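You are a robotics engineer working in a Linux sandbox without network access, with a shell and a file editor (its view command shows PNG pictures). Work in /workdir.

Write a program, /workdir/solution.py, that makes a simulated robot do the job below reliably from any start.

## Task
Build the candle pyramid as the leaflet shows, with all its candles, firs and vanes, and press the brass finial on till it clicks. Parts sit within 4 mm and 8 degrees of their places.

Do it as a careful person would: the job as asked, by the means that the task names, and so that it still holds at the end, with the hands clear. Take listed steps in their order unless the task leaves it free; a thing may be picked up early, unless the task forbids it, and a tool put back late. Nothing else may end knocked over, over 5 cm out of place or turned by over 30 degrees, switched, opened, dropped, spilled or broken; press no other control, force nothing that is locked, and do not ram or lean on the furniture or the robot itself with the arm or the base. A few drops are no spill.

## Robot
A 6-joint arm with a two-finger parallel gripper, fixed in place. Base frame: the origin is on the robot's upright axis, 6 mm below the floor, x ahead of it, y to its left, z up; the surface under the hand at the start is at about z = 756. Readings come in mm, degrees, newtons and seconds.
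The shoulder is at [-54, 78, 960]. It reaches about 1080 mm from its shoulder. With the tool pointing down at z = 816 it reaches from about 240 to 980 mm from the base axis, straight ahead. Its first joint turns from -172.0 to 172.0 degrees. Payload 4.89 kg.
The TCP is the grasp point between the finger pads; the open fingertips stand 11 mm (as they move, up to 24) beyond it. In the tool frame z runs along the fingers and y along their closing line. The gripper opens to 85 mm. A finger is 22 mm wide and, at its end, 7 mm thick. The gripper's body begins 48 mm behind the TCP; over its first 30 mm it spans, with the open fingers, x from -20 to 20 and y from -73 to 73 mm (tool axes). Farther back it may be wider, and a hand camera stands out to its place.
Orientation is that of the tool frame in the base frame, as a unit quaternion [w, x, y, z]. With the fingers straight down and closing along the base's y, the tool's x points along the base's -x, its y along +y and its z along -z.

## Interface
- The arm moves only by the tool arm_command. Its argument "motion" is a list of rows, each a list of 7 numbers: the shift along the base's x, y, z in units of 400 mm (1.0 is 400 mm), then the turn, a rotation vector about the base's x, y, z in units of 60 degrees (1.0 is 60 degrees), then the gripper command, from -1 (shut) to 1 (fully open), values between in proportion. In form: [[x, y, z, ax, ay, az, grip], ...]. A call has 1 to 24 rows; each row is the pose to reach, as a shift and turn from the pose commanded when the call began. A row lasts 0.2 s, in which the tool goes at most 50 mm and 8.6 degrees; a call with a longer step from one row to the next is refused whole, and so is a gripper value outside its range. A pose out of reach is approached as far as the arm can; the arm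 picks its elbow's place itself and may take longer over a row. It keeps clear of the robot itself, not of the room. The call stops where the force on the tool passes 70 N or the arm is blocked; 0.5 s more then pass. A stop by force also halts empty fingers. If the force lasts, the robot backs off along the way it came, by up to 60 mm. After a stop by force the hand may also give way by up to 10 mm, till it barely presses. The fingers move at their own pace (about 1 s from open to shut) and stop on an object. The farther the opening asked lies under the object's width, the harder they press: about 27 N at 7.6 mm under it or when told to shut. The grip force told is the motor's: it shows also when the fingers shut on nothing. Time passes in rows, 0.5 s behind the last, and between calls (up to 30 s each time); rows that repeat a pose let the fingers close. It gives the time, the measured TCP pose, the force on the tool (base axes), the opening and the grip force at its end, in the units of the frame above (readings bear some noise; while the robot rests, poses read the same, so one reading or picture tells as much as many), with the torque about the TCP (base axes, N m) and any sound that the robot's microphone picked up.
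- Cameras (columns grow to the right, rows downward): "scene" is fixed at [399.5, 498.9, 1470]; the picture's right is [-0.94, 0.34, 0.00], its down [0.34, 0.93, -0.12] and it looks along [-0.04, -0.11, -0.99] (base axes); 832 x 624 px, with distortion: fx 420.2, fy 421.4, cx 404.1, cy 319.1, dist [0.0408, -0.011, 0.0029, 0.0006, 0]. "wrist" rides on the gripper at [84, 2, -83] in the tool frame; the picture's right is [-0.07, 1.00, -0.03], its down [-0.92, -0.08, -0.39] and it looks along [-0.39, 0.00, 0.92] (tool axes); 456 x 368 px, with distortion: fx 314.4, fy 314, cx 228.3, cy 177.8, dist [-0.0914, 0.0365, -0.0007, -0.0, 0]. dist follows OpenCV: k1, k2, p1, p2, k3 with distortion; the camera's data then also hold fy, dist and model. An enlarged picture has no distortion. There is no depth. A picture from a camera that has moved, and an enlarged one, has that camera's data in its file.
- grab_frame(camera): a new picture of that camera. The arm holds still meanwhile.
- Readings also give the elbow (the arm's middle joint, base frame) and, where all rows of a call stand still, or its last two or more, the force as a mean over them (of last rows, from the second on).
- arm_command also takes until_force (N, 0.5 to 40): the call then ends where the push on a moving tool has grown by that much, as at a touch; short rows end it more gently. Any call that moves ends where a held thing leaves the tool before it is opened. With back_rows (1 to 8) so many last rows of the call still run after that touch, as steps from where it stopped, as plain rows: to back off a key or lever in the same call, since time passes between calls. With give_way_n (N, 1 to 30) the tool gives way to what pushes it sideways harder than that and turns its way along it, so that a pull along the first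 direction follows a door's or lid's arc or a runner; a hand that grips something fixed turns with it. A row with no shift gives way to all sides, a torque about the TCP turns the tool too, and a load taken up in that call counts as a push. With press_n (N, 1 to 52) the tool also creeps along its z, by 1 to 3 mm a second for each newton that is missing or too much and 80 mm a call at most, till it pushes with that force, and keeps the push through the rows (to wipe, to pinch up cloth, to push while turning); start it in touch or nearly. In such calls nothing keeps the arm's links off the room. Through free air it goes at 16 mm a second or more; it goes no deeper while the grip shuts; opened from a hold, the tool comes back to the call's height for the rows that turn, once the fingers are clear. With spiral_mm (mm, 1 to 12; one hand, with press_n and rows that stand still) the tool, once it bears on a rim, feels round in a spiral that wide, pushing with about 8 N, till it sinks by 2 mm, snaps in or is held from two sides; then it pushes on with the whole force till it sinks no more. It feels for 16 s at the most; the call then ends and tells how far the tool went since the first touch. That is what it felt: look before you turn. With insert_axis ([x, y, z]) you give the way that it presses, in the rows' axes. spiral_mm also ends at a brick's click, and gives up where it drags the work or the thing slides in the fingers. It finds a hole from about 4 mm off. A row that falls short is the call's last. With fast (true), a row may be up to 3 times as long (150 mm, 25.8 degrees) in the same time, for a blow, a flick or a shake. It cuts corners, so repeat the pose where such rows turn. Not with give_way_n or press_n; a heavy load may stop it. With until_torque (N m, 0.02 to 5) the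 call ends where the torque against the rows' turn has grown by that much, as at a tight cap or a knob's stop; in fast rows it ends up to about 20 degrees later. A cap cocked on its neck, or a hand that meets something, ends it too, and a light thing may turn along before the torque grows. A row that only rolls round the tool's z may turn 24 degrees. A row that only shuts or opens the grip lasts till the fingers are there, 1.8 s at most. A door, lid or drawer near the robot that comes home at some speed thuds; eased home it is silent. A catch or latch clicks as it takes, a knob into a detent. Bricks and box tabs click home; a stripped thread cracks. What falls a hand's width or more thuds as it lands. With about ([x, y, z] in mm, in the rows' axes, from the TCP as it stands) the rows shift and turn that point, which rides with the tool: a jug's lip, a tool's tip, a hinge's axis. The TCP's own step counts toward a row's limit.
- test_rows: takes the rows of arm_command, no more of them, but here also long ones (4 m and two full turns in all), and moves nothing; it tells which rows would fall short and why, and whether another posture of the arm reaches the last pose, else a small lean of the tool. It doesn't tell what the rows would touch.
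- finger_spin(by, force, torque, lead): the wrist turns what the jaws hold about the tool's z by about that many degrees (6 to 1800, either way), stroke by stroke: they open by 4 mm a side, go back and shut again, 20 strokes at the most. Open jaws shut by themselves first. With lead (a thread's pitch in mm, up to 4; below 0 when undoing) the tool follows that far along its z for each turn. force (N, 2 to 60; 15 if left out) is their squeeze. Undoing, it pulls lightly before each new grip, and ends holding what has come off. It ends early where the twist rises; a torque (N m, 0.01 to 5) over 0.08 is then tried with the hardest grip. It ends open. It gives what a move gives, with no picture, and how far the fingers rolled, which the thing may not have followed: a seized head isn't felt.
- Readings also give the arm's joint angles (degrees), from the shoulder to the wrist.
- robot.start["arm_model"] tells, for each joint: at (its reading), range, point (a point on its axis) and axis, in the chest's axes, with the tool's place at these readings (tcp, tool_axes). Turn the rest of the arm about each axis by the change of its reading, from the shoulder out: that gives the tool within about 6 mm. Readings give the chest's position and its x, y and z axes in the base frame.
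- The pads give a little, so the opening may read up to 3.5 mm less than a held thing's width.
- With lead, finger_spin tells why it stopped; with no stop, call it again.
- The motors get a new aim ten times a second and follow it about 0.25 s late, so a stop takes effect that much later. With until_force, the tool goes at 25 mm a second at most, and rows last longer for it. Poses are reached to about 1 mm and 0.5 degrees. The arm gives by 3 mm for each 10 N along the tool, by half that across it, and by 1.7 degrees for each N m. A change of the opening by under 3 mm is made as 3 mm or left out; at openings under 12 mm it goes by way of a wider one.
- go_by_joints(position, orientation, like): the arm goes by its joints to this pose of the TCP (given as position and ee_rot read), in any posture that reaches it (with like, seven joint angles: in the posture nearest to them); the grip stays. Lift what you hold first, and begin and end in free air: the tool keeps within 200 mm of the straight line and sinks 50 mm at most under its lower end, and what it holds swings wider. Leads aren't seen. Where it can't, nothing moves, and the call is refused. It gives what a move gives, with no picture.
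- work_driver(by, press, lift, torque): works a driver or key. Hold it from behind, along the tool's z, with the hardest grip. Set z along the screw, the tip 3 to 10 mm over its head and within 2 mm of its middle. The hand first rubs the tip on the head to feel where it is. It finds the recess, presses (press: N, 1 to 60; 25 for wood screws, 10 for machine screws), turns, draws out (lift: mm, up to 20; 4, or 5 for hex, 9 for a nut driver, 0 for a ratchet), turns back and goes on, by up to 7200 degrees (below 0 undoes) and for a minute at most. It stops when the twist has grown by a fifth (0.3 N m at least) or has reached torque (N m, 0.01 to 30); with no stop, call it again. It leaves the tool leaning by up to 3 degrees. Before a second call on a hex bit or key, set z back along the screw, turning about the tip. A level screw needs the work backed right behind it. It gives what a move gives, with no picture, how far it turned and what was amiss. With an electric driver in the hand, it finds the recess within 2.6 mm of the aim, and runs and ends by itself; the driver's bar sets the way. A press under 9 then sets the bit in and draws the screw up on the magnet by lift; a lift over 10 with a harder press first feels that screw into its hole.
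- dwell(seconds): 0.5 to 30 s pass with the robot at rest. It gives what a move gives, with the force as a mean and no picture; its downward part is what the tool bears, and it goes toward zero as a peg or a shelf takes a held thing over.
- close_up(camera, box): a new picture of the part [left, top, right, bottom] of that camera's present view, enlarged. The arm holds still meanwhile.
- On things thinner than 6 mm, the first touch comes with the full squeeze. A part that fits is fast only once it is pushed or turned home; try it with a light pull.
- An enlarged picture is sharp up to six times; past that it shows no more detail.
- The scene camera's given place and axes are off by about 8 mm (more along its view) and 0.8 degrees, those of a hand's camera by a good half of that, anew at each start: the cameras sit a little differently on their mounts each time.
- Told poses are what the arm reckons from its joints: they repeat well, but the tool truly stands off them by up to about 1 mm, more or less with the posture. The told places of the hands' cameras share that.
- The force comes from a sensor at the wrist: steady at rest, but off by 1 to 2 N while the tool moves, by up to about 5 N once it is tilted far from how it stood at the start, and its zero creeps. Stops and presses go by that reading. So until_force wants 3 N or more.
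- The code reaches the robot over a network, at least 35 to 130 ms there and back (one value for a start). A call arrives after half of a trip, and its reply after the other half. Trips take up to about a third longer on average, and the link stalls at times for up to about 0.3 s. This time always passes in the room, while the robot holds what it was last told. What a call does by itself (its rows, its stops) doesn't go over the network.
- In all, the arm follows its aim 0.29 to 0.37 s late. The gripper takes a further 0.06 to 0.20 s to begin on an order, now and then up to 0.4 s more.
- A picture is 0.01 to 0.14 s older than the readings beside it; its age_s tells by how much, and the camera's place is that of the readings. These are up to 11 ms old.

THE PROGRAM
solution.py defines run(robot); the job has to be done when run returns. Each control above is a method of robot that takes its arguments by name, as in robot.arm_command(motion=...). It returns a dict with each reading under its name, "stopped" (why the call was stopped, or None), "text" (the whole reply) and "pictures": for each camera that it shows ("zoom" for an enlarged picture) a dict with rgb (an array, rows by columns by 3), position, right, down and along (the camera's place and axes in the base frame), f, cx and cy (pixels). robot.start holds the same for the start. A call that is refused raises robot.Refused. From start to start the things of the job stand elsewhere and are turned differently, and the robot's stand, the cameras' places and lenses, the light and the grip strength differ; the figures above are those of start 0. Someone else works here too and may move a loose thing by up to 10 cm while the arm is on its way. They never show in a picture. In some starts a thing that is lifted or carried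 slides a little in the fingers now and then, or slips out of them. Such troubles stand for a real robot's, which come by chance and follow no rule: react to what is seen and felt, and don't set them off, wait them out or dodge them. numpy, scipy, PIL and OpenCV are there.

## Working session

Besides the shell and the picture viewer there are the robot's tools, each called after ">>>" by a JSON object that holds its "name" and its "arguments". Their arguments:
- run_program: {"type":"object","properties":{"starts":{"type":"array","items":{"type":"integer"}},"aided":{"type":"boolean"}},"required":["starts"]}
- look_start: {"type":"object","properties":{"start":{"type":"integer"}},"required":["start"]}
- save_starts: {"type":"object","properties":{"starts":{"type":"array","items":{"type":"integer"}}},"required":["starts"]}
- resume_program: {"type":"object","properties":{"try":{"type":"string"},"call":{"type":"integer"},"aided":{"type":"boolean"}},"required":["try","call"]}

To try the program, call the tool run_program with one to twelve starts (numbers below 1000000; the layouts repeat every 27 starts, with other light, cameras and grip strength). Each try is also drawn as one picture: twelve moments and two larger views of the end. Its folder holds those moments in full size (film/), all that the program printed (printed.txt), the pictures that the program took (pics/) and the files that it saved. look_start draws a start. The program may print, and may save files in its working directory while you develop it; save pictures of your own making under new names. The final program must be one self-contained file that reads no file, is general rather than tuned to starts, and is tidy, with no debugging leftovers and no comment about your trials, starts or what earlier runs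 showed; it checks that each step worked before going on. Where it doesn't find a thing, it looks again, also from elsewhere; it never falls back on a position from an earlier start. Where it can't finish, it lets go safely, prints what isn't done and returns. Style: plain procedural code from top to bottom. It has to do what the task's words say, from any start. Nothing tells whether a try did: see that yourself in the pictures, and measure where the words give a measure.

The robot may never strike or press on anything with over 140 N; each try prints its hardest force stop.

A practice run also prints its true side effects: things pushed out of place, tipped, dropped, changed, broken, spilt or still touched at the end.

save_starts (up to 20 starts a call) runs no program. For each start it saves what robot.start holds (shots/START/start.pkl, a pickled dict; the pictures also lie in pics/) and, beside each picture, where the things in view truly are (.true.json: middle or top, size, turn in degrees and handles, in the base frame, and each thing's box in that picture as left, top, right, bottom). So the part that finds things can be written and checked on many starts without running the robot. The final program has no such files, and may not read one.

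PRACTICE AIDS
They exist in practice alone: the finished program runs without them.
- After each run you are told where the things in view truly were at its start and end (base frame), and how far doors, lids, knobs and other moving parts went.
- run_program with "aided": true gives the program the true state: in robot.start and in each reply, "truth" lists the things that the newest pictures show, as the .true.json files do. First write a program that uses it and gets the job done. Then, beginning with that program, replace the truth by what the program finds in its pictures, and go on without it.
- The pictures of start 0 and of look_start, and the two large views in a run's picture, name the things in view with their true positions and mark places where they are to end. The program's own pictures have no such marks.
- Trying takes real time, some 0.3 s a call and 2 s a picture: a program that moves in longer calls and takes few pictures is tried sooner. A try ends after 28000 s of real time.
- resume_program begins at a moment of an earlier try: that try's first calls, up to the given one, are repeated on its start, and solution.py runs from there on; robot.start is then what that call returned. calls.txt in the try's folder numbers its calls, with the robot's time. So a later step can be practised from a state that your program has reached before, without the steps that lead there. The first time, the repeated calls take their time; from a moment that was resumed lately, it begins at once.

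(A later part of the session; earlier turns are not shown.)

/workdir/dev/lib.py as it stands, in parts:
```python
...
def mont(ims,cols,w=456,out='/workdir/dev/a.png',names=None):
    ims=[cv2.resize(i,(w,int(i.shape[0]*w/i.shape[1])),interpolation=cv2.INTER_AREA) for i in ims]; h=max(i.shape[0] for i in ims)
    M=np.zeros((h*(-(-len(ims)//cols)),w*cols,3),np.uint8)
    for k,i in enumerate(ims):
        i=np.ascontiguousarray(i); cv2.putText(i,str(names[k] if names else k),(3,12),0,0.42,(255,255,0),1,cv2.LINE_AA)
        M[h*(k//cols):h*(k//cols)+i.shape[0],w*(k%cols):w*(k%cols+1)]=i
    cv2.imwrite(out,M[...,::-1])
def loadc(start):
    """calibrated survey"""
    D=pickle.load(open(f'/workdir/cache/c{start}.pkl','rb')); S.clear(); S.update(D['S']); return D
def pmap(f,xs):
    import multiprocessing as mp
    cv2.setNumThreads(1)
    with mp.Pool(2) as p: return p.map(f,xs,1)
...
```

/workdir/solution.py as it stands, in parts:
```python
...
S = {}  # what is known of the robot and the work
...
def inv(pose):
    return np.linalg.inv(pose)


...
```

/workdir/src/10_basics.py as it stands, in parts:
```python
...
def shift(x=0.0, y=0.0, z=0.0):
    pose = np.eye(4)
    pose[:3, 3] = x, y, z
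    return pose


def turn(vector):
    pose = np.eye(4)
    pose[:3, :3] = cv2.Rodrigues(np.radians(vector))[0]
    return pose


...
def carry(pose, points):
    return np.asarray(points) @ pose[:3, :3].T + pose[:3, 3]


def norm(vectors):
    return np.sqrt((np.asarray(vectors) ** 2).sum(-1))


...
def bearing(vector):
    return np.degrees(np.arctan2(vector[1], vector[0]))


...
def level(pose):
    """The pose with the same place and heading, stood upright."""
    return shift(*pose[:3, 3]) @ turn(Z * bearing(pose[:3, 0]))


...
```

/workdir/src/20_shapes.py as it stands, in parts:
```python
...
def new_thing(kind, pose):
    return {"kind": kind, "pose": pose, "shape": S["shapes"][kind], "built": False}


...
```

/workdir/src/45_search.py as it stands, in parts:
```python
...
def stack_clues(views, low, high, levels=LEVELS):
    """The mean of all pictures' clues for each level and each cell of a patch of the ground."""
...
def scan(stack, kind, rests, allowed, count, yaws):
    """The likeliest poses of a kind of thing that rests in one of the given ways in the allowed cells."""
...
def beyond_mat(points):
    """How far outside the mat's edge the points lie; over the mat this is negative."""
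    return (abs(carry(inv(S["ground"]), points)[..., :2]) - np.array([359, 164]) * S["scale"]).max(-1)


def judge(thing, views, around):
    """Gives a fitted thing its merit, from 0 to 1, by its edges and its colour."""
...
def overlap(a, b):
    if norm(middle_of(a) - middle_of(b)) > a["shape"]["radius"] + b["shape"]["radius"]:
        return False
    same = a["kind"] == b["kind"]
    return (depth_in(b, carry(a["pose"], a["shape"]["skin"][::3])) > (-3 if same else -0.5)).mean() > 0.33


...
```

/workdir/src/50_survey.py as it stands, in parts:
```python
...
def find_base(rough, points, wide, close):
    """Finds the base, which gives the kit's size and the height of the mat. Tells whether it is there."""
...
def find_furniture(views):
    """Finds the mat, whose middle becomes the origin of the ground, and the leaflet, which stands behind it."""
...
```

```bash
cd /workdir && cat src/45_search.py src/50_survey.py dev/gather.py dev/build.sh
```

```text
# ---------------------------------------------------------------- searching pictures for things

CELL = 2.5
LEVELS = np.r_[-8:44:4, 44:165:8]  # heights over the mat at which the pictures are laid on one another


def chroma(rgb):
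    logs = np.log(rgb + np.float32(6))
    return logs[..., [0, 2]] - logs[..., 1:2]


def likeness(rgb, colour):
    """How well pixels match one of the kit's colours, from 0 to 1."""
    pale, deep, tolerance = map(np.float32, COLOURS[colour])
    offset = chroma(rgb) - pale
    share = np.clip(offset @ (deep - pale) / ((deep - pale) @ (deep - pale)), 0, 1)
    return 1 / (1 + (norm(offset - share[..., None] * (deep - pale)) / tolerance) ** 4)


def clues(view):
    """Per pixel: whether it is free of the fingers, its edges by their doubled compass angle, and its colour matches."""
    if "clues" not in view:
        image, gx, gy = slopes(view)
        cos2, sin2 = (gx * gx - gy * gy).sum(-1), 2 * (gx * gy).sum(-1)
        angle, slope = np.arctan2(sin2, cos2) / 2, np.hypot(cos2, sin2) ** 0.5
        across = np.stack([np.cos(angle), np.sin(angle)], -1)
        spots = np.stack(np.indices(angle.shape)[::-1], -1)
        crest = (slope >= sample(slope, spots + across)) & (slope >= sample(slope, spots - across))
        strength = (slope * crest / (2.5 + 0.04 * cv2.blur(image[..., 0], (5, 5)))) ** 3
        normal = np.dstack([across, -((spots - view["centre"]) * across).sum(-1) / view["f"]])
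        normal = normal @ (inv(S["ground"]) @ view["eye"])[:3, :3].T
        compass = 2 * np.arctan2(normal[..., 1], normal[..., 0])
        blur = 1.6 * view["f"] / 330
        edges = np.dstack([np.cos(compass), np.sin(compass)]) * (strength / (1 + strength))[..., None]
        free = np.ones(angle.shape, np.uint8)
        for (low, high), side in itertools.product(finger_boxes(view["width"]), (1, -1)):
            corners = np.array(list(itertools.product(*zip(low - 1.5, high + 1.5)))) * [1, side, 1]
            cv2.fillConvexPoly(free, cv2.convexHull(project(view, carry(view["tool"], corners))[0].astype(np.int32)), 0)
        layers = [free, cv2.GaussianBlur(edges, (0, 0), blur) * 2.3 * blur, *(likeness(view["rgb"], c) for c in COLOURS)]
        view["clues"] = (np.dstack(layers) * free[..., None]).astype(np.float32)
    return view["clues"]


def stack_clues(views, low, high, levels=LEVELS):
    """The mean of all pictures' clues for each level and each cell of a patch of the ground."""
    size = np.ceil((np.array(high) - low) / CELL).astype(int)
    total = np.zeros((len(levels), size[1], size[0], 3 + len(COLOURS)), np.float32)
    for view in views:
        lens = np.array([[view["f"], 0, view["centre"][0]], [0, view["f"], view["centre"][1]], [0, 0, 1]])
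        for layer, z in zip(total, levels):
            to_picture = lens @ (inv(view["eye"]) @ S["ground"] @ shift(*low, z))[:3, [0, 1, 3]] * [CELL, CELL, 1]
            layer += cv2.warpPerspective(clues(view), to_picture, size, flags=cv2.INTER_LINEAR | cv2.WARP_INVERSE_MAP)
        del view["clues"]
    total /= total[..., :1] + np.float32(0.2)
    cells = np.stack(np.indices(size[::-1])[::-1], -1) * CELL + low
    return {"maps": np.ascontiguousarray(np.moveaxis(total, -1, 0)), "levels": np.array(levels), "cells": cells}


def correlate(stack, channel, points, weights):
    """For each cell, the weighted sum of one clue at the points, were their origin in that cell."""
    maps = stack["maps"][channel]
    rows, columns = maps.shape[1:]
    total = np.zeros((rows, columns), np.float32)
    levels = abs(points[:, 2:] - stack["levels"]).argmin(1)
    for (x, y), k, weight in zip(np.round(points[:, :2] / CELL).astype(int), levels, np.float32(weights)):
        total[max(0, -y):rows - max(0, y), max(0, -x):columns - max(0, x)] += (
            maps[k, max(0, y):rows + min(0, y), max(0, x):columns + min(0, x)] * weight)
    return total


def scan(stack, kind, rests, allowed, count, yaws):
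    """The likeliest poses of a kind of thing that rests in one of the given ways in the allowed cells."""
    shape = S["shapes"][kind]
    best, which, poses = np.zeros(allowed.shape, np.float32), np.zeros(allowed.shape, int), []
    skin = shape["skin"][np.linspace(0, len(shape["skin"]) - 1, 29).astype(int)]
    for rest in rests:
        upward = shape["faces"] @ rest[2, :3] > 0.05
        chosen = np.flatnonzero((upward[:, 0] != upward[:, 1]) | upward[:, 0] & (shape["sharp"] | shape["rim"]))
        lengths = (shape["lengths"] * (1 + shape["rim"]))[chosen].cumsum()
        chosen = chosen[np.searchsorted(lengths, np.arange(0.5, 47) / 47 * lengths[-1])]
        for yaw in yaws if kind not in ROUND or rest[2, 2] < 0.99 else [0]:
            pose = turn(Z * yaw) @ shift(*-carry(rest, shape["middle"])[:2]) @ rest
            points = carry(pose, shape["points"][chosen])
            compass = 2 * np.radians(bearing(pose[:3, :3] @ shape["along"][chosen].T) + 90)
            edges = correlate(stack, 1, points, np.cos(compass) / 47) + correlate(stack, 2, points, np.sin(compass) / 47)
            colour = correlate(stack, 3 + list(COLOURS).index(PAINT[kind]), carry(pose, skin), np.full(29, 1 / 29))
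            score = (edges + 0.1) * (colour + 0.1)
            which[score > best] = len(poses)
            best = np.maximum(best, score)
            poses.append(pose)
    best *= allowed
    peaks = sorted(zip(*np.nonzero((best == cv2.dilate(best, np.ones((7, 7)))) & (best > 0.04))), key=lambda at: -best[at])
    return [(best[at], S["ground"] @ shift(*stack["cells"][at]) @ poses[which[at]]) for at in peaks[:count]]


def resting(kind, rotation):
    """The pose, so turned, in which the thing just touches the plane z = 0."""
    return shift(z=-carry(rotation, S["shapes"][kind]["corners"])[:, 2].min()) @ rotation


def lying_vane(roll):
    poses = [resting("vane", turn(Y * pitch) @ turn(X * roll)) for pitch in range(-15, 16)]
    return min(poses, key=lambda pose: carry(pose, [35, 0, 5])[2])


def rest_groups(kind):
    """The ways in which a kind of thing may rest, in groups from the usual to the rare."""
    if kind == "vane":
        return [[resting(kind, turn(Y * 3))], [lying_vane(roll) for roll in range(-90, 91, 22)],
                [lying_vane(roll) for roll in range(110, 251, 28)]]
    if kind in ROUND:
        tilts = [[0], [90, 103], [75, 60, 45, 25, 120]]
        return [[resting(kind, turn(Y * tilt)) for tilt in group] for group in tilts]
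    if kind in RACKS:
        return [[np.eye(4)]]
    leaning = [turn(Y * (7 if kind == "crossbar" else 14)) @ turn(Z * spin) for spin in
               {"crossbar": (0,), "hub": (0, 30), "turntable": (0, 40, 80)}[kind]]
    over = {"crossbar": turn(X * 90), "hub": turn(Y * 90), "turntable": turn(Y * 147)}[kind]
    return [[np.eye(4)], [resting(kind, rotation) for rotation in leaning], [resting(kind, over)]]


def beyond_mat(points):
    """How far outside the mat's edge the points lie; over the mat this is negative."""
    return (abs(carry(inv(S["ground"]), points)[..., :2]) - np.array([359, 164]) * S["scale"]).max(-1)


def judge(thing, views, around):
    """Gives a fitted thing its merit, from 0 to 1, by its edges and its colour."""
    skin = thing["shape"]["skin"]
    points = carry(thing["pose"], skin[np.linspace(0, len(skin) - 1, 97).astype(int)])
    matches = [0.0]
    for view in views:
        spots = project(view, points)[0]
        seen = in_picture(view, spots)
        seen[seen] = ~hidden(view, points[seen], around)
        if seen.any():
            matches += list(likeness(sample(view["rgb"], spots[None, seen])[0], PAINT[thing["kind"]]))
    return dict(thing, merit=thing["support"] * min(1, np.mean(matches) / 0.6) * min(1, thing["shown"] / 20))


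def overlap(a, b):
    if norm(middle_of(a) - middle_of(b)) > a["shape"]["radius"] + b["shape"]["radius"]:
        return False
    same = a["kind"] == b["kind"]
    return (depth_in(b, carry(a["pose"], a["shape"]["skin"][::3])) > (-3 if same else -0.5)).mean() > 0.33


def search(kinds, views, low, high):
    """Adds to the known things those that are missing, as far as the pictures show them on this patch of ground."""
    stack = stack_clues(views, low, high)
    cells = carry(S["ground"], np.dstack([stack["cells"], np.zeros(stack["cells"].shape[:2])]))
    edge, on_base = beyond_mat(cells), (abs(carry(inv(S["base"]["pose"]), cells)[..., :2]) < [115, 70]).all(-1)
    floors = [(0, edge < 25), (-MAT_THICKNESS, edge > -25), (BASE_THICKNESS, on_base)]
    guesses = []
    for rarity, enough in ((0, 0.5), (1, 0.45), (2, 0.3)):
        for kind in kinds:
            if missing(kind) and rarity < len(rest_groups(kind)):
                period = PERIOD.get(kind, 360) if rarity == 0 else 360
                yaws = np.arange(0, period, np.clip(200 // S["shapes"][kind]["radius"], 2, 10))
                scans = [found for height, allowed in floors if allowed.any() for found in scan(
                    stack, kind, shift(z=height * S["scale"]) @ rest_groups(kind)[rarity], allowed, 12, yaws)]
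                fresh = [new_thing(kind, pose) for _, pose in sorted(scans, key=lambda found: -found[0])]
                fresh = [thing for thing in fresh if not any(overlap(thing, known) for known in S["things"])]
                slack = (5, 5, 0.3, 0, 0, 4) if kind in RACKS else (5, 5, 4, 10, 10, 10)
                guesses += [judge(fit(thing, views, slack, around=S["things"]), views, S["things"])
                            for thing in fresh[:2 * missing(kind) + 2]]
            for guess in sorted(guesses, key=lambda thing: -thing["merit"]):
                if guess["kind"] == kind and guess["merit"] > enough and missing(kind):
                    if not any(overlap(guess, known) for known in S["things"]):
                        S["things"].append(guess)


def missing(kind):
    return STEPS.get(kind, 1) - sum(thing["kind"] == kind for thing in S["things"])


# ---------------------------------------------------------------- surveying the table

TABLE_HEIGHT = 756.0  # roughly; the pictures give the true one


def mat_guesses(view):
    """Poses where an orange plate lies in a blue mat on a table that is not blue, the likeliest first."""
    cell, cells = 8.0, np.arange(-140, 141)
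    ground = np.stack([*np.meshgrid(cells * cell, cells * cell), np.full((len(cells),) * 2, TABLE_HEIGHT + 12)], -1)
    spots, _ = project(view, ground)
    colour = sample(view["rgb"], spots) + np.float32(8)
    seen = (in_picture(view, spots) & (norm(ground[..., :2]) > 220)).astype(np.float32)
    blue = np.clip(np.log(colour[..., 2] / colour[..., 0]), -1.0, 0.3) * seen
    x, y = np.meshgrid(*[np.arange(-52, 53) * cell] * 2)
    guesses = []
    for yaw in range(-180, 180, 3):
        cos, sin = np.cos(np.radians(yaw)), np.sin(np.radians(yaw))
        u, v = x * cos + y * sin, y * cos - x * sin
        mat, plate = np.maximum(abs(u) - 330, abs(v) - 148), np.maximum(abs(u - 10) - 105, abs(v - 42) - 62)
        means = []
        for zone in (plate < -8, (plate > 12) & (plate < 45), (mat < 0) & (plate > 12), (mat > 5) & (mat < 35)):
            kernel = (zone / zone.sum()).astype(np.float32)
            share = cv2.filter2D(seen, -1, kernel, borderType=cv2.BORDER_CONSTANT)
            mean = cv2.filter2D(blue, -1, kernel, borderType=cv2.BORDER_CONSTANT) / np.maximum(share, 0.01)
            means.append(np.where(share > 0.45, mean, np.nan))
        score = np.nan_to_num(np.maximum(means[1] - means[0], 0) * np.maximum(means[2] - means[3], 0))
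        best = np.unravel_index(score.argmax(), score.shape)
        guesses.append((np.sqrt(score[best]), shift(*ground[best] - 4 * Z) @ turn(Z * yaw)))
    distinct = []
    for score, pose in sorted(guesses, key=lambda guess: -guess[0]):
        if score > 0.2 and all(norm(pose[:3, 3] - other[:3, 3]) > 200 for _, other in distinct):
            distinct.append((score, pose))
    return distinct


def facing(point, offset=0.0):
    """The tool's heading at that point with its last joint turned by the offset."""
    return posture(shift(*point))[0][0, 0] + offset


def overview(mat):
    """Wide pictures of the mat and the table round it, each spot from three sides."""
    spots = [(-270, 140), (-240, -70), (0, -80), (240, -70), (280, 110)]
    if norm(carry(mat, [-270, 140, 0]) - S["tool"][:3, 3]) > norm(carry(mat, [280, 110, 0]) - S["tool"][:3, 3]):
        spots.reverse()
    views, side = [], -np.sign(posture(S["tool"])[0][0, 5] + 1e-6)
    for offset in (115 * side, 0, -115 * side):
        for u, v in spots:
            target = carry(mat, [u, v, 0])
            if travel(viewpoint(target, 365, facing(target, offset))):
                views.append(snap())
        spots.reverse()
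    return views


def base_views(middle):
    """Closer pictures of the base, with the hand leaning all ways."""
    views, side = [], -np.sign(posture(S["tool"])[0][0, 5] + 1e-6)
    for offset, lean in ((150, (0, -12)), (80, (0, 18)), (60, (18, -24)), (0, (0, 20)), (-60, (-18, -24)), (-80, (0, 18))):
        if travel(viewpoint(middle, 330, facing(middle, offset * side), (lean[0] * side, lean[1]))):
            views.append(snap([middle], 120))
    return views


def find_base(rough, points, wide, close):
    """Finds the base, which gives the kit's size and the height of the mat. Tells whether it is there."""
    local = carry(inv(rough), points)
    heights = local[(abs(local[:, :2] - [12, 42]) < [95, 50]).all(1), 2]
    if len(heights) < 10:
        return False
    make_shapes(0.96)
    S["ground"] = rough @ shift(z=np.median(heights))
    stack = stack_clues(wide, (-180, -110), (200, 190), [0])
    guesses = scan(stack, "base", [np.eye(4)], np.ones(stack["cells"].shape[:2]), 3, range(-12, 13, 2))
    fits = [fit(new_thing("base", pose), wide + close, (9, 9, 9, 0, 0, 5), 6, pose, growth=0.05) for _, pose in guesses]
    base = max(fits, key=lambda thing: thing["support"], default={"support": 0})
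    if base["support"] < 0.35:
        return False
    make_shapes(0.96 * norm(base["pose"][:3, 0]))
    S["base"] = dict(new_thing("base", level(base["pose"])), built=True)
    S["ground"] = S["base"]["pose"] @ shift(z=-BASE_THICKNESS * S["scale"])
    S["things"] = [S["base"]]
    return True


def find_furniture(views):
    """Finds the mat, whose middle becomes the origin of the ground, and the leaflet, which stands behind it."""
    stack = stack_clues(views, (-480, -330), (480, 400), [0, *range(10, 250, 20)])
    mats = scan(stack, "mat", [np.eye(4)], np.ones(stack["cells"].shape[:2]), 1, np.arange(-5, 5.1, 0.5))
    behind = stack["cells"][..., 1] > 190
    leaflets = scan(stack, "leaflet", [shift(z=-4) @ turn(X * 60)], behind, 5, range(-16, 17))
    fits = [judge(fit(new_thing("leaflet", pose), views, (9, 9, 2, 0.5, 0, 3), 8, level(pose)), views, [])
            for _, pose in leaflets]
    S["things"] += sorted(fits, key=lambda thing: thing["merit"])[-1:]
    for _, pose in mats:
        S["ground"] = fit(new_thing("mat", pose), views, (5, 5, 0, 0, 0, 1), 2.5, pose, S["things"])["pose"]


import pickle,time
def travel(goal):
    if not reachable(goal)[0]:
        print('unreachable',posture(goal)[0].round(),posture(goal)[1].round()); return False
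    r=follow(sweep(S['tool'],goal))
    if r['stopped']: print('STOP',r['stopped'],r.get('out of reach'),posture(goal)[0].round())
    return True
def run(robot):
    t0=time.time()
    st=robot.start; S.update(robot=robot,lenses=st['pictures'],grip=85.); note(st); read_arm(st)
    S['mount']=S['told mount']=inv(S['tool'])@camera_pose(st['pictures']['wrist'])
    err=posture(S['tool'])[0][0]-np.delete(st['joint angles'],2)
    if abs(err).max()>1: print('joint err',err.round(1))
    scene=snap(camera='scene'); mat=mat_guesses(scene)[0][1]
    V=overview(mat); truth=[st.get('truth'),robot.grab_frame(camera='wrist').get('truth')]
    B=base_views(carry(mat,[12,42,17]))
    t=carry(mat,[0,270,130]); travel(viewpoint(t,400,bearing(mat[:3,1]),(0,25))); Lf=snap([t],175); Lf["more"]=[snap([carry(mat,q)],55) for q in ([150,215,35],[150,300,165])]
    for u in (-330,330):
        t=carry(mat,[u,0,0]); travel(viewpoint(t,430,facing(t,0))); truth.append(robot.grab_frame(camera='wrist').get('truth'))
    pickle.dump(dict(scene=scene,mat=mat,V=V,B=B,leaf=Lf,truth=truth,S={k:v for k,v in S.items() if k!='robot'}),open('survey.pkl','wb'))
    print(len(V),len(B),round(time.time()-t0))
#!/bin/bash
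# build.sh [extra dev files...]
cd /workdir; cat src/*.py "$@" | python3 -c "import sys; sys.stdout.write(sys.stdin.read().rstrip()+'\n')" > solution.py; python3 -m py_compile solution.py && wc -l solution.py
```

```bash
cd /workdir && cat dev/lib.py dev/t_search.py dev/dims.py; ls cache | head -80; ls runs | tail -40
```

```text
import glob,pickle,json,time,sys,os
for _f in sorted(glob.glob('/workdir/src/*.py')): exec(compile(open(_f).read(),_f,'exec'))
np.set_printoptions(suppress=True,linewidth=200,precision=2)
def load(start):
    D=pickle.load(open(sorted(glob.glob(f'/workdir/runs/*_start{start}/survey.pkl'))[-1],'rb')); S.clear(); S.update(D['S']); return D
def mont(ims,cols,w=456,out='/workdir/dev/a.png',names=None):
    ims=[cv2.resize(i,(w,int(i.shape[0]*w/i.shape[1])),interpolation=cv2.INTER_AREA) for i in ims]; h=max(i.shape[0] for i in ims)
    M=np.zeros((h*(-(-len(ims)//cols)),w*cols,3),np.uint8)
    for k,i in enumerate(ims):
        i=np.ascontiguousarray(i); cv2.putText(i,str(names[k] if names else k),(3,12),0,0.42,(255,255,0),1,cv2.LINE_AA)
        M[h*(k//cols):h*(k//cols)+i.shape[0],w*(k%cols):w*(k%cols+1)]=i
    cv2.imwrite(out,M[...,::-1])
def loadc(start):
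    """calibrated survey"""
    D=pickle.load(open(f'/workdir/cache/c{start}.pkl','rb')); S.clear(); S.update(D['S']); return D
def pmap(f,xs):
    import multiprocessing as mp
    cv2.setNumThreads(1)
    with mp.Pool(2) as p: return p.map(f,xs,1)
def overlay(view,things,around=(),k=2,crop=None):
    im=cv2.resize(view['rgb'],None,fx=k,fy=k,interpolation=cv2.INTER_CUBIC)
    for t in things:
        ch,tr=visible_edges(view,t,[a for a in around if a is not t],500)
        for p,w in zip(project(view,carry(t['pose'],t['shape']['points'][ch]))[0],tr):
            cv2.circle(im,tuple((((p+.5)*k-.5)*16).astype(int).tolist()),12,(0,255,0) if w==1 else (0,255,255),-1,cv2.LINE_AA,4)
    if crop is not None:
        p=project(view,corners_of(crop))[0]*k; c=(p.min(0)+p.max(0))/2; r=int(np.ptp(p,axis=0).max()*.6+8*k)
        im=cv2.getRectSubPix(im,(2*r,2*r),tuple(np.clip(c,0,np.array(im.shape[1::-1])-1).tolist()))
    return im
shapes=make_shapes
exec(open('/workdir/dev/lib.py').read()); exec(open('dev/dims.py').read())
def one(s):
    D=loadc(s); t=time.time(); assert find_base(D['mat'],D['P'],D['V'],D['B']); find_furniture(D['V'])
    search([*RACKS,*STEPS],D['V'],(-450,-250),(450,330)); t=time.time()-t
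    pickle.dump(dict(S),open(f'cache/s{s}.pkl','wb')); msg=''; errs=[]
    for tr in truths(D):
        k=NAMES.get(tr['name'])
        if k is None: continue
        e=min([(norm((middle_of(a)-tr['centre']-(Z*3.3 if k=='candle' else 0))),a['merit']) for a in S['things'] if a['kind']==k]+[(999,0)]); errs.append(e[0])
        if e[0]>2.2: msg+=f" {k}:{e[0]:.0f}(m{e[1]:.2f},t{tr['tilt']})"
    L=S['things'][1]; lp=inv(S['ground'])@L['pose']
    low=sorted((round(float(a['merit']),2),a['kind']) for a in S['things'][2:])[:2]
    return f"{s} t{t:.0f} b{carry(inv(S['ground']),S['base']['pose'][:3,3])[:2].round()} L{L['support']:.2f} {angle_between(lp[:3,2],Z):.0f} z{lp[2,3]:.0f} med {np.median(errs):.1f} miss {[k for k in [*RACKS,*STEPS] if missing(k)]} {low}{msg}"
print('\n'.join(pmap(one,[int(a) for a in sys.argv[1:]] or range(108,135))))
"""refine(builder, params, cases): cases = dict(pose, views, scale, slack, around)"""
def edge_ends(solids,holes):
    return np.vstack([solid_edges(s)[:,:2] for s in solids]+[np.stack([r,np.roll(r,-1,0)],1) for r in holes])
def refine(build,P,cases,fixed=(),tols=(2,1.5,1,.7,.5,.5,.4),sig=1.0):
    names=[k for k in P if k not in fixed]; P=dict(P); P0=dict(P)
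    for tol in tols:
        E=edge_ends(*build(**P)); dE=np.array([(edge_ends(*build(**{**P,k:P[k]+.01}))-E)/.01 for k in names])
        n=len(names); H=np.eye(n)/sig**2; g=np.array([P0[k]-P[k] for k in names],float)/sig**2*0.1; sh={}
        for c in cases:
            s=c['scale']
            if s not in sh: sh[s]=make_shape(*build(**P),s,c.get('step',1.))
            pts,which,_=spread(E[:,0]*s,E[:,1]*s,c.get('step',1.)); share=(norm(pts-E[which,0]*s)/norm(E[which,1]-E[which,0])/s)
            t=fit(dict(pose=c['pose'],shape=sh[s]),c['views'],c.get('slack',(5,5,5,8,8,8)),max(tol,1),frame=level(c['pose']),around=c.get('around',())); c['pose']=t['pose']; c['thing']=t
            A=np.zeros((n+6,n+6)); b=np.zeros(n+6); sl=c.get('slack',(5,5,5,8,8,8)); A[n:,n:]=np.diag(1/np.maximum(np.r_[sl[:3],np.radians(sl[3:])],1e-5)**2)
            for v in c['views']:
                ch,tr=visible_edges(v,t,c.get('around',()))
                if len(ch)<6: continue
                p,tr,nm,off,cl,px=gather_edges(t,[v],[(ch,tr)],1.6*tol)
                m=cl/(1+(off/np.hypot(.6*tol,.7*px)[:,None])**2/2)**2; k=m.argmax(1); r=np.arange(len(p)); w=tr*m[r,k]/(.15**2+(.7*px)**2)
                d=(dE[:,which[ch],0]*(1-share[ch,None])+dE[:,which[ch],1]*share[ch,None])*s
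                J=np.c_[np.einsum('knj,nj->nk',d,nm@t['pose'][:3,:3]),nm,np.cross(p-t['pose'][:3,3],nm)]
                A+=J.T*w@J; b+=J.T*w@off[r,k]
            K=A[:n,n:]@np.linalg.inv(A[n:,n:]); H+=A[:n,:n]-K@A[n:,:n]; g+=b[:n]-K@b[n:]
        for k,d in zip(names,np.linalg.solve(H,g)): P[k]+=1.4*d
    print({k:round(float(v),2) for k,v in P.items()},'sup %.2f'%np.mean([c['thing']['support'] for c in cases]))
    return P
def prof_builder(prof,holes=lambda **k:[],extra={}):
    rs=sorted({r for r,z in prof}); zs=sorted({z for r,z in prof}-{0})
    P={**{f'r{r}':r for r in rs},**{f'z{z}':z for z in zs},**extra}
    return (lambda **k:([lathe([(k[f'r{r}'],k.get(f'z{z}',0)) for r,z in prof])],holes(**k))),P
NAMES={'red pyramid candle':'candle','white turntable':'turntable','green peg fir':'fir','pyramid shaft':'shaft','turned pillar':'pillar','pyramid crossbar':'crossbar','vane hub':'hub','pyramid vane':'vane','brass finial':'finial'}
def truths(D):
    out=[]
    for T in D['truth']:
        for t in T or []:
            if not any(o['name']==t['name'] and norm(np.array(o['centre'])-t['centre'])<5 for o in out): out.append(t)
    return out
def old_views(run,idx,mount=None):
    D=pickle.load(open(glob.glob(f'/workdir/runs/{run:03d}_*/log.pkl')[0],'rb')); M=np.eye(4); M[:3,:3]=Rotation.from_matrix(D['cR']).as_matrix(); M[:3,3]=D['cp']; S['told mount']=M; V=[]
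    for i in idx:
        p=D['log'][i]; T=camera_pose(p)@inv(M); V.append(dict(rgb=p['rgb'],f=p['f'],centre=np.array([p['cx'],p['cy']]),tool=T,eye=T@(M if mount is None else mount),width=p['read']['grip_width']))
    return V
c108.pkl
c109.pkl
c110.pkl
c111.pkl
c112.pkl
c113.pkl
c114.pkl
c115.pkl
c116.pkl
c117.pkl
c118.pkl
c119.pkl
c120.pkl
c121.pkl
c122.pkl
c123.pkl
c124.pkl
c125.pkl
c126.pkl
c127.pkl
c128.pkl
c129.pkl
c130.pkl
c131.pkl
c132.pkl
c133.pkl
c134.pkl
s108.pkl
s109.pkl
s110.pkl
s111.pkl
s112.pkl
s113.pkl
s114.pkl
s115.pkl
s116.pkl
s117.pkl
s118.pkl
s119.pkl
s120.pkl
s121.pkl
s122.pkl
s123.pkl
s124.pkl
s125.pkl
s126.pkl
s127.pkl
s128.pkl
s129.pkl
s130.pkl
s131.pkl
s132.pkl
s133.pkl
s134.pkl
002_start1
004_start0
005_start0
006_start0
007_start0
009_start108
009_start109
009_start110
010_start111
010_start112
010_start113
010_start114
010_start115
010_start116
010_start117
010_start118
010_start119
010_start120
010_start121
010_start122
011_start123
011_start124
011_start125
011_start126
011_start127
011_start128
011_start129
011_start130
011_start131
011_start132
011_start133
011_start134
```

View /workdir/start0/pics/000_scene.png

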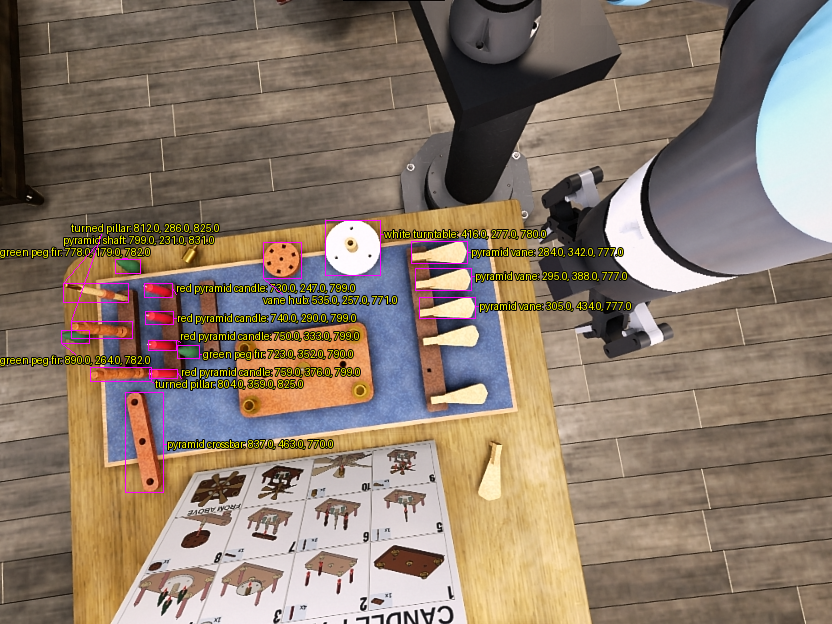

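```bash
cd /workdir && export OMP_NUM_THREADS=1 && cat > /tmp/a.py <<'E'
exec(open('/workdir/dev/lib.py').read())
D=loadc(110)
L=D['leaf']
mont([L['rgb']]+[m['rgb'] for m in L['more']]+[v['rgb'] for v in D['V'][5:10]]+[D['B'][3]['rgb']],3,500)
E
python3 /tmp/a.py
```

```text
Traceback (most recent call last):
  File "/tmp/a.py", line 4, in <module>
    mont([L['rgb']]+[m['rgb'] for m in L['more']]+[v['rgb'] for v in D['V'][5:10]]+[D['B'][3]['rgb']],3,500)
                                       ~^^^^^^^^
KeyError: 'more'
```

View /workdir/dev/a.png

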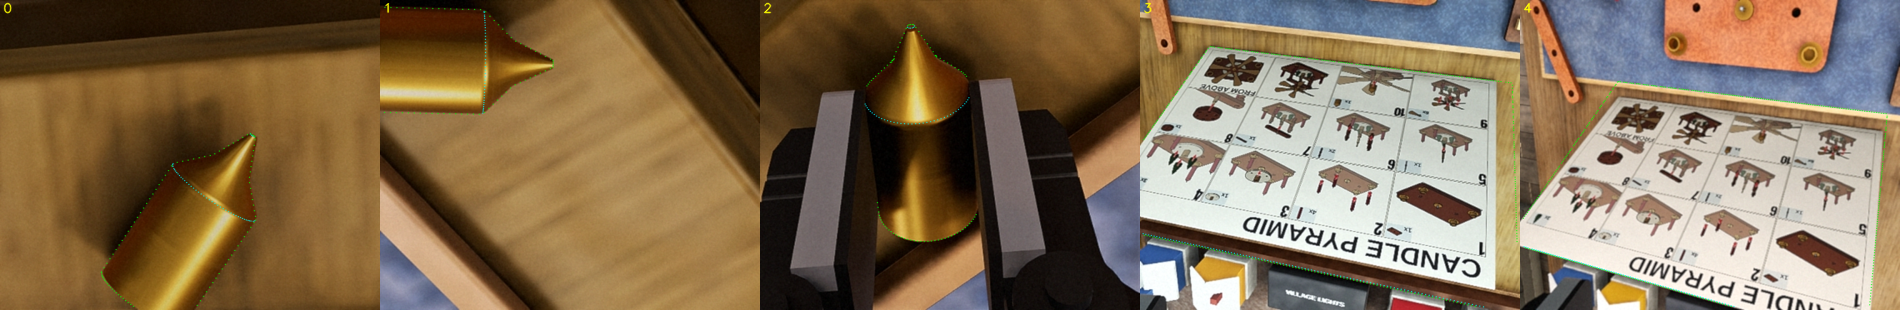

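```bash
cd /workdir && export OMP_NUM_THREADS=1 && cat > /tmp/a.py <<'E'
exec(open('/workdir/dev/lib.py').read())
D=loadc(129)
L=D['leaf']
mont([np.ascontiguousarray(x[::-1,::-1]) for x in [L['rgb']]+[m['rgb'] for m in L['more']]]+[v['rgb'] for v in D['V'][5:10]]+[D['B'][3]['rgb']],3,520)
E
python3 /tmp/a.py
```

```text
(no output)
```

View /workdir/dev/a.png

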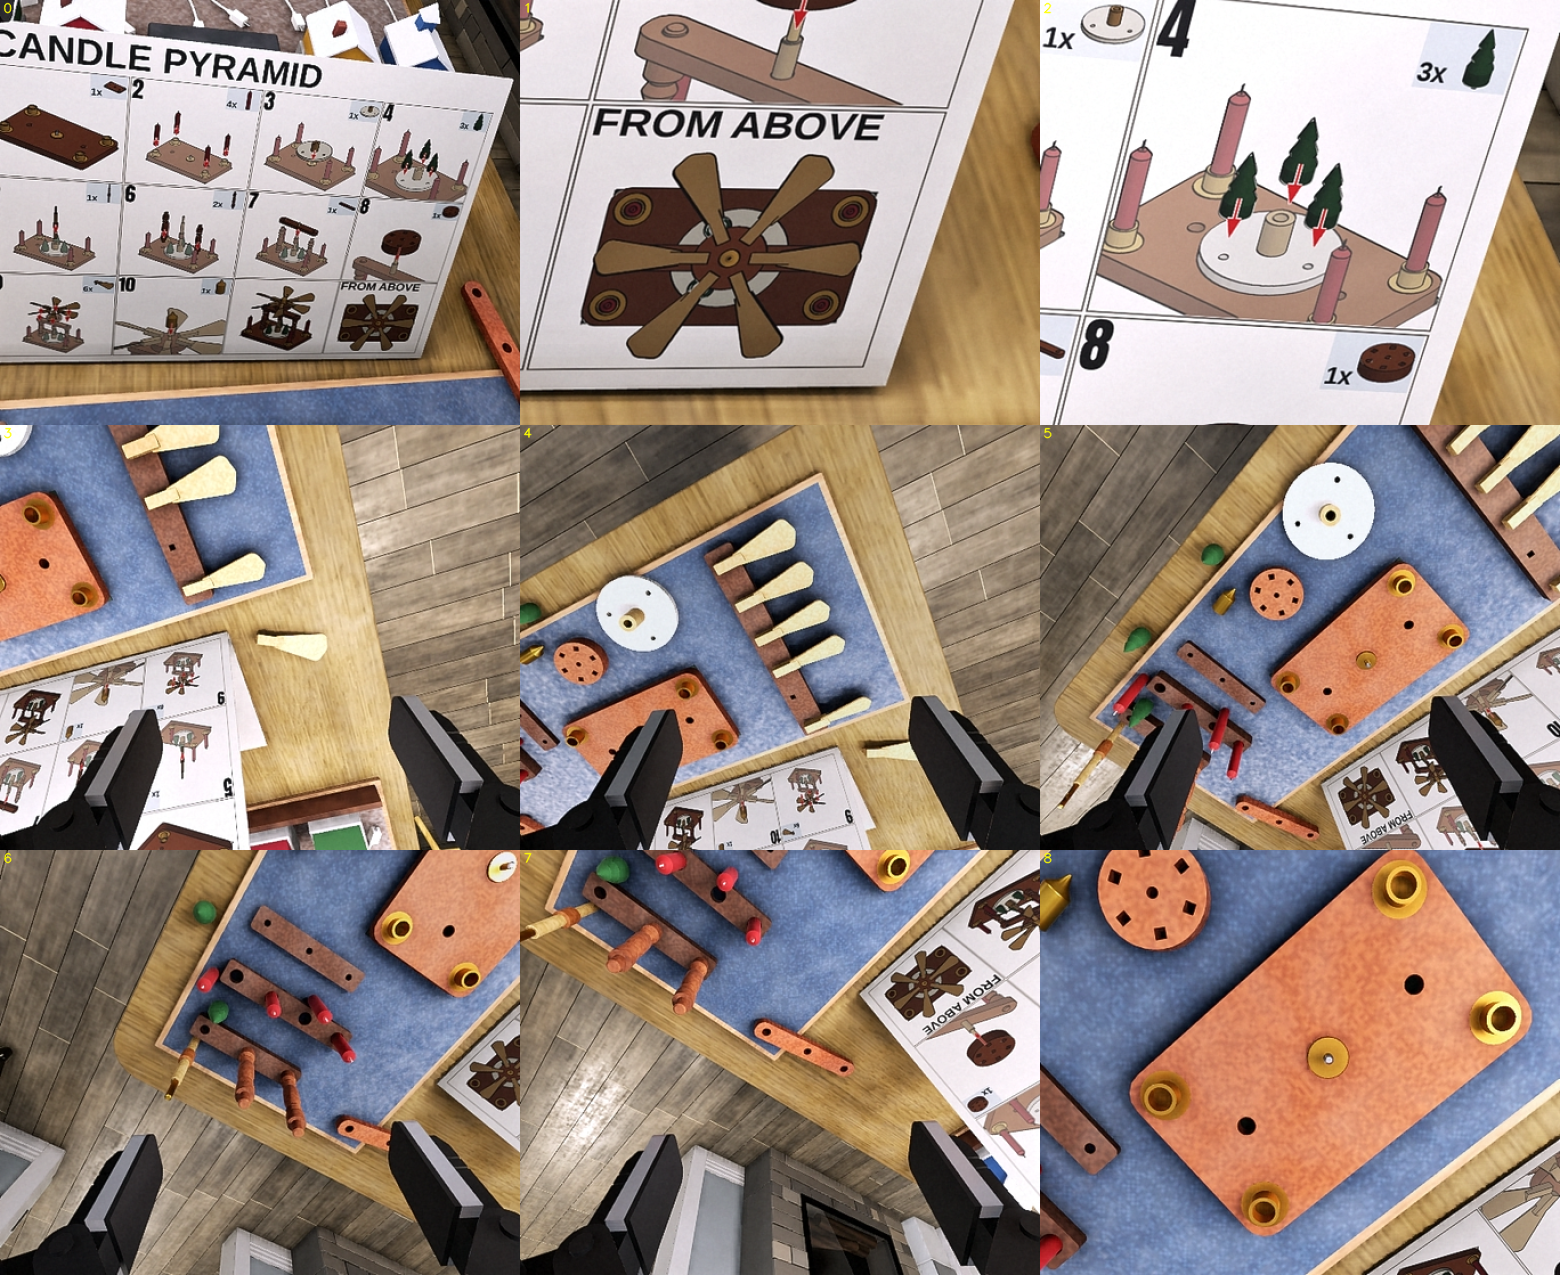

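```bash
cd /workdir && export OMP_NUM_THREADS=1 && python3 - <<'E'
import re
p='src/50_survey.py'; s=open(p).read()
i=s.index('def find_furniture')
s=s[:i]+'''def find_furniture(views):
    """Finds the mat, whose middle becomes the origin of the ground, the racks on it and the leaflet behind it."""
    stack = stack_clues(views, (-480, -330), (480, 400), [0, 7, 13, *range(30, 250, 20)])
    cells = carry(S["ground"], np.dstack([stack["cells"], np.zeros(stack["cells"].shape[:2])]))
    leaflets = scan(stack, "leaflet", [shift(z=-4) @ turn(X * 60)], stack["cells"][..., 1] > 130, 5, range(-16, 17))
    fits = [judge(fit(new_thing("leaflet", pose), views, (9, 9, 2, 0.5, 0, 3), 8, level(pose)), views, [])
            for _, pose in leaflets]
    S["things"] += sorted(fits, key=lambda thing: thing["merit"])[-1:]
    mats = scan(stack, "mat", [np.eye(4)], norm(stack["cells"]) < 120, 1, np.arange(-5, 5.1, 0.5))
    fits = [fit(new_thing("mat", pose @ shift(*offset)), views, (5, 5, 0, 0, 0, 1), 2.5, pose, S["things"])
            for _, pose in mats for offset in ((0, 0), (7, 0), (-7, 0), (0, 7), (0, -7))]
    S["ground"] = max(fits, key=lambda thing: thing["support"], default={"pose": S["ground"]})["pose"]
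    for kind in RACKS:
        racks = scan(stack, kind, [np.eye(4)], beyond_mat(cells) < -35, 4, range(76, 105, 2))
        fits = [judge(fit(new_thing(kind, pose), views, (5, 5, 0.3, 0, 0, 4), around=S["things"]), views, [])
                for _, pose in racks]
        fits = [rack for rack in fits if not any(overlap(rack, known) for known in S["things"])]
        S["things"] += sorted(fits, key=lambda thing: thing["merit"])[-1:]


'''
open(p,'w').write(s)
p='src/45_search.py'; s=open(p).read()
s=s.replace('''    if kind in RACKS:
        return [[np.eye(4)]]
''','')
s=s.replace('''                slack = (5, 5, 0.3, 0, 0, 4) if kind in RACKS else (5, 5, 4, 10, 10, 10)
                guesses += [judge(fit(thing, views, slack, around''','''                guesses += [judge(fit(thing, views, (5, 5, 4, 10, 10, 10), around''')
s=s.replace('"levels": np.array(levels), "cells": cells}','"levels": np.array(levels), "cells": cells,\n            "frame": S["ground"]}')
s=s.replace('(best[at], S["ground"] @ shift(*stack["cells"][at])','(best[at], stack["frame"] @ shift(*stack["cells"][at])')
open(p,'w').write(s)
E
sed -i 's/search(\[\*RACKS,\*STEPS\]/search(STEPS/' dev/t_search.py
cat > /tmp/a.py <<'E'
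exec(open('/workdir/dev/lib.py').read())
def one(s):
    D=loadc(s); t=time.time(); find_base(D['mat'],D['P'],D['V'],D['B']); find_furniture(D['V'])
    B=inv(S['base']['pose']); k=S['scale']
    return f"{s} {time.time()-t:.0f}s mat {(carry(B,S['ground'][:3,3])[:2]/k).round()} "+' '.join(f"{t['kind'][0]}{(carry(B,t['pose'][:3,3])[:2]/k).round().astype(int)}{bearing((B@t['pose'])[:3,0]):.0f},{t['merit']:.2f}" for t in S['things'][1:])
print('\n'.join(pmap(one,range(108,135))))
E
python3 /tmp/a.py
```

```text
108 6s mat [  0. -45.] l[ -5 150]-0,0.72 v[-221  -45]90,0.67 f[ 160 -110]90,0.79 c[225 -94]90,0.68 p[ 300 -105]90,0.57
109 6s mat [  0. -45.] l[  6 148]-1,0.66 v[-221  -45]90,0.65 f[ 160 -110]90,0.81 c[225 -95]90,0.70 p[ 300 -105]90,0.67
110 6s mat [ -0. -45.] l[ 13 147]-2,0.60 v[-221  -45]90,0.57 f[ 160 -110]90,0.80 c[225 -94]90,0.65 p[ 300 -105]90,0.66
111 6s mat [  0. -45.] l[ 13 146]-0,0.61 v[-221  -45]90,0.62 f[ 160 -110]90,0.77 c[ 300 -116]90,0.53
112 6s mat [  0. -45.] l[ 53 154]-0,0.49 v[-221  -45]90,0.63 f[ 160 -110]90,0.83 c[225 -95]90,0.69 p[ 300 -105]90,0.66
113 6s mat [  0. -45.] l[ -7 147]2,0.72 v[-221  -45]90,0.59 f[ 160 -110]90,0.71 c[ 225 -102]90,0.59 p[ 300 -105]90,0.59
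114 6s mat [ -0. -45.] l[-24 159]-1,0.83 v[-221  -45]90,0.65 f[ 160 -110]90,0.79 c[225 -95]90,0.72 p[ 300 -105]90,0.69
115 6s mat [-65. -45.] l[ 13 156]-0,0.66 v[-221  -45]90,0.65 f[ 160 -110]90,0.81 c[225 -95]90,0.75 p[-373  -99]90,0.37
116 6s mat [ -0. -45.] l[-29 140]-1,0.53 v[-221  -45]90,0.69 f[ 160 -110]90,0.78 c[225 -94]90,0.67 p[ 300 -105]90,0.50
117 6s mat [ -0. -45.] l[  0 149]-3,0.72 v[-221  -45]90,0.69 f[ 160 -110]90,0.76 c[225 -94]90,0.71 p[ 300 -105]90,0.55
118 6s mat [ -0. -45.] l[ 16 155]0,0.68 v[-221  -45]90,0.62 f[ 160 -110]90,0.83 c[225 -95]90,0.72 p[ 300 -105]90,0.66
119 6s mat [  0. -45.] l[-17 148]-3,0.71 v[-221  -45]90,0.60 f[ 160 -110]90,0.73 c[225 -95]90,0.64 p[ 300 -105]90,0.61
120 6s mat [  0. -45.] l[  4 149]-0,0.68 v[-221  -45]90,0.65 f[ 160 -110]90,0.72 c[225 -95]90,0.69 p[ 300 -105]90,0.62
121 6s mat [  0. -52.] l[-18 152]1,0.56 v[-221  -45]90,0.59 f[ 160 -110]90,0.75 c[225 -94]90,0.65 p[ 300 -105]90,0.65
122 5s mat [ -0. -53.] l[-15 154]2,0.69 v[-221  -45]90,0.65 f[ 160 -110]90,0.76 c[225 -95]90,0.72 p[ 300 -105]90,0.59
123 5s mat [-65. -45.] l[-13 145]1,0.62 v[-221  -45]90,0.56 f[ 160 -110]90,0.80 c[225 -95]90,0.77 p[ 162 -115]90,0.31
124 6s mat [  0. -45.] l[  7 150]-1,0.63 v[-221  -45]90,0.68 f[ 160 -110]90,0.82 c[225 -95]90,0.70 p[ 300 -105]90,0.66
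125 6s mat [ -0. -45.] l[ -7 148]-1,0.70 v[-221  -45]90,0.62 f[ 160 -110]90,0.70 c[225 -95]90,0.69 p[ 300 -105]90,0.60
126 5s mat [-36. -45.] l[  4 135]-0,0.71 v[-221  -45]90,0.63 f[ 160 -110]90,0.75 c[225 -94]90,0.68 p[ 163 -104]91,0.27
127 6s mat [  0. -45.] l[ -3 150]0,0.55 v[-221  -45]90,0.68 f[ 160 -110]90,0.81 c[225 -95]90,0.72 p[ 300 -105]90,0.57
128 6s mat [ -0. -53.] l[  3 151]-0,0.65 v[-221  -45]90,0.59 f[ 160 -110]90,0.74 c[225 -94]90,0.60 p[ 300 -105]90,0.53
129 6s mat [ -0. -45.] l[ -4 145]-2,0.74 v[-221  -45]90,0.65 f[ 160 -110]90,0.81 c[225 -95]90,0.66 p[ 300 -105]90,0.64
130 6s mat [  0. -45.] l[ -2 142]0,0.67 v[-221  -45]90,0.63 f[ 160 -110]90,0.74 c[225 -94]90,0.64 p[ 300 -105]90,0.73
131 6s mat [ -0. -45.] l[  0 148]0,0.80 v[-221  -45]90,0.69 f[ 160 -110]90,0.90 c[225 -95]90,0.67 p[ 300 -105]90,0.60
132 6s mat [ -0. -45.] l[ 14 149]-1,0.71 v[-221  -45]90,0.63 f[ 160 -110]90,0.79 c[225 -95]90,0.63 p[ 300 -105]90,0.66
133 6s mat [  0. -45.] l[  3 148]0,0.59 v[-221  -50]90,0.58 f[ 160 -110]90,0.81 c[225 -95]90,0.64 p[ 300 -105]90,0.61
134 6s mat [  0. -45.] l[-18 157]1,0.66 v[-221  -45]90,0.60 f[ 160 -110]90,0.82 c[225 -95]90,0.68 p[ 300 -105]90,0.62
```

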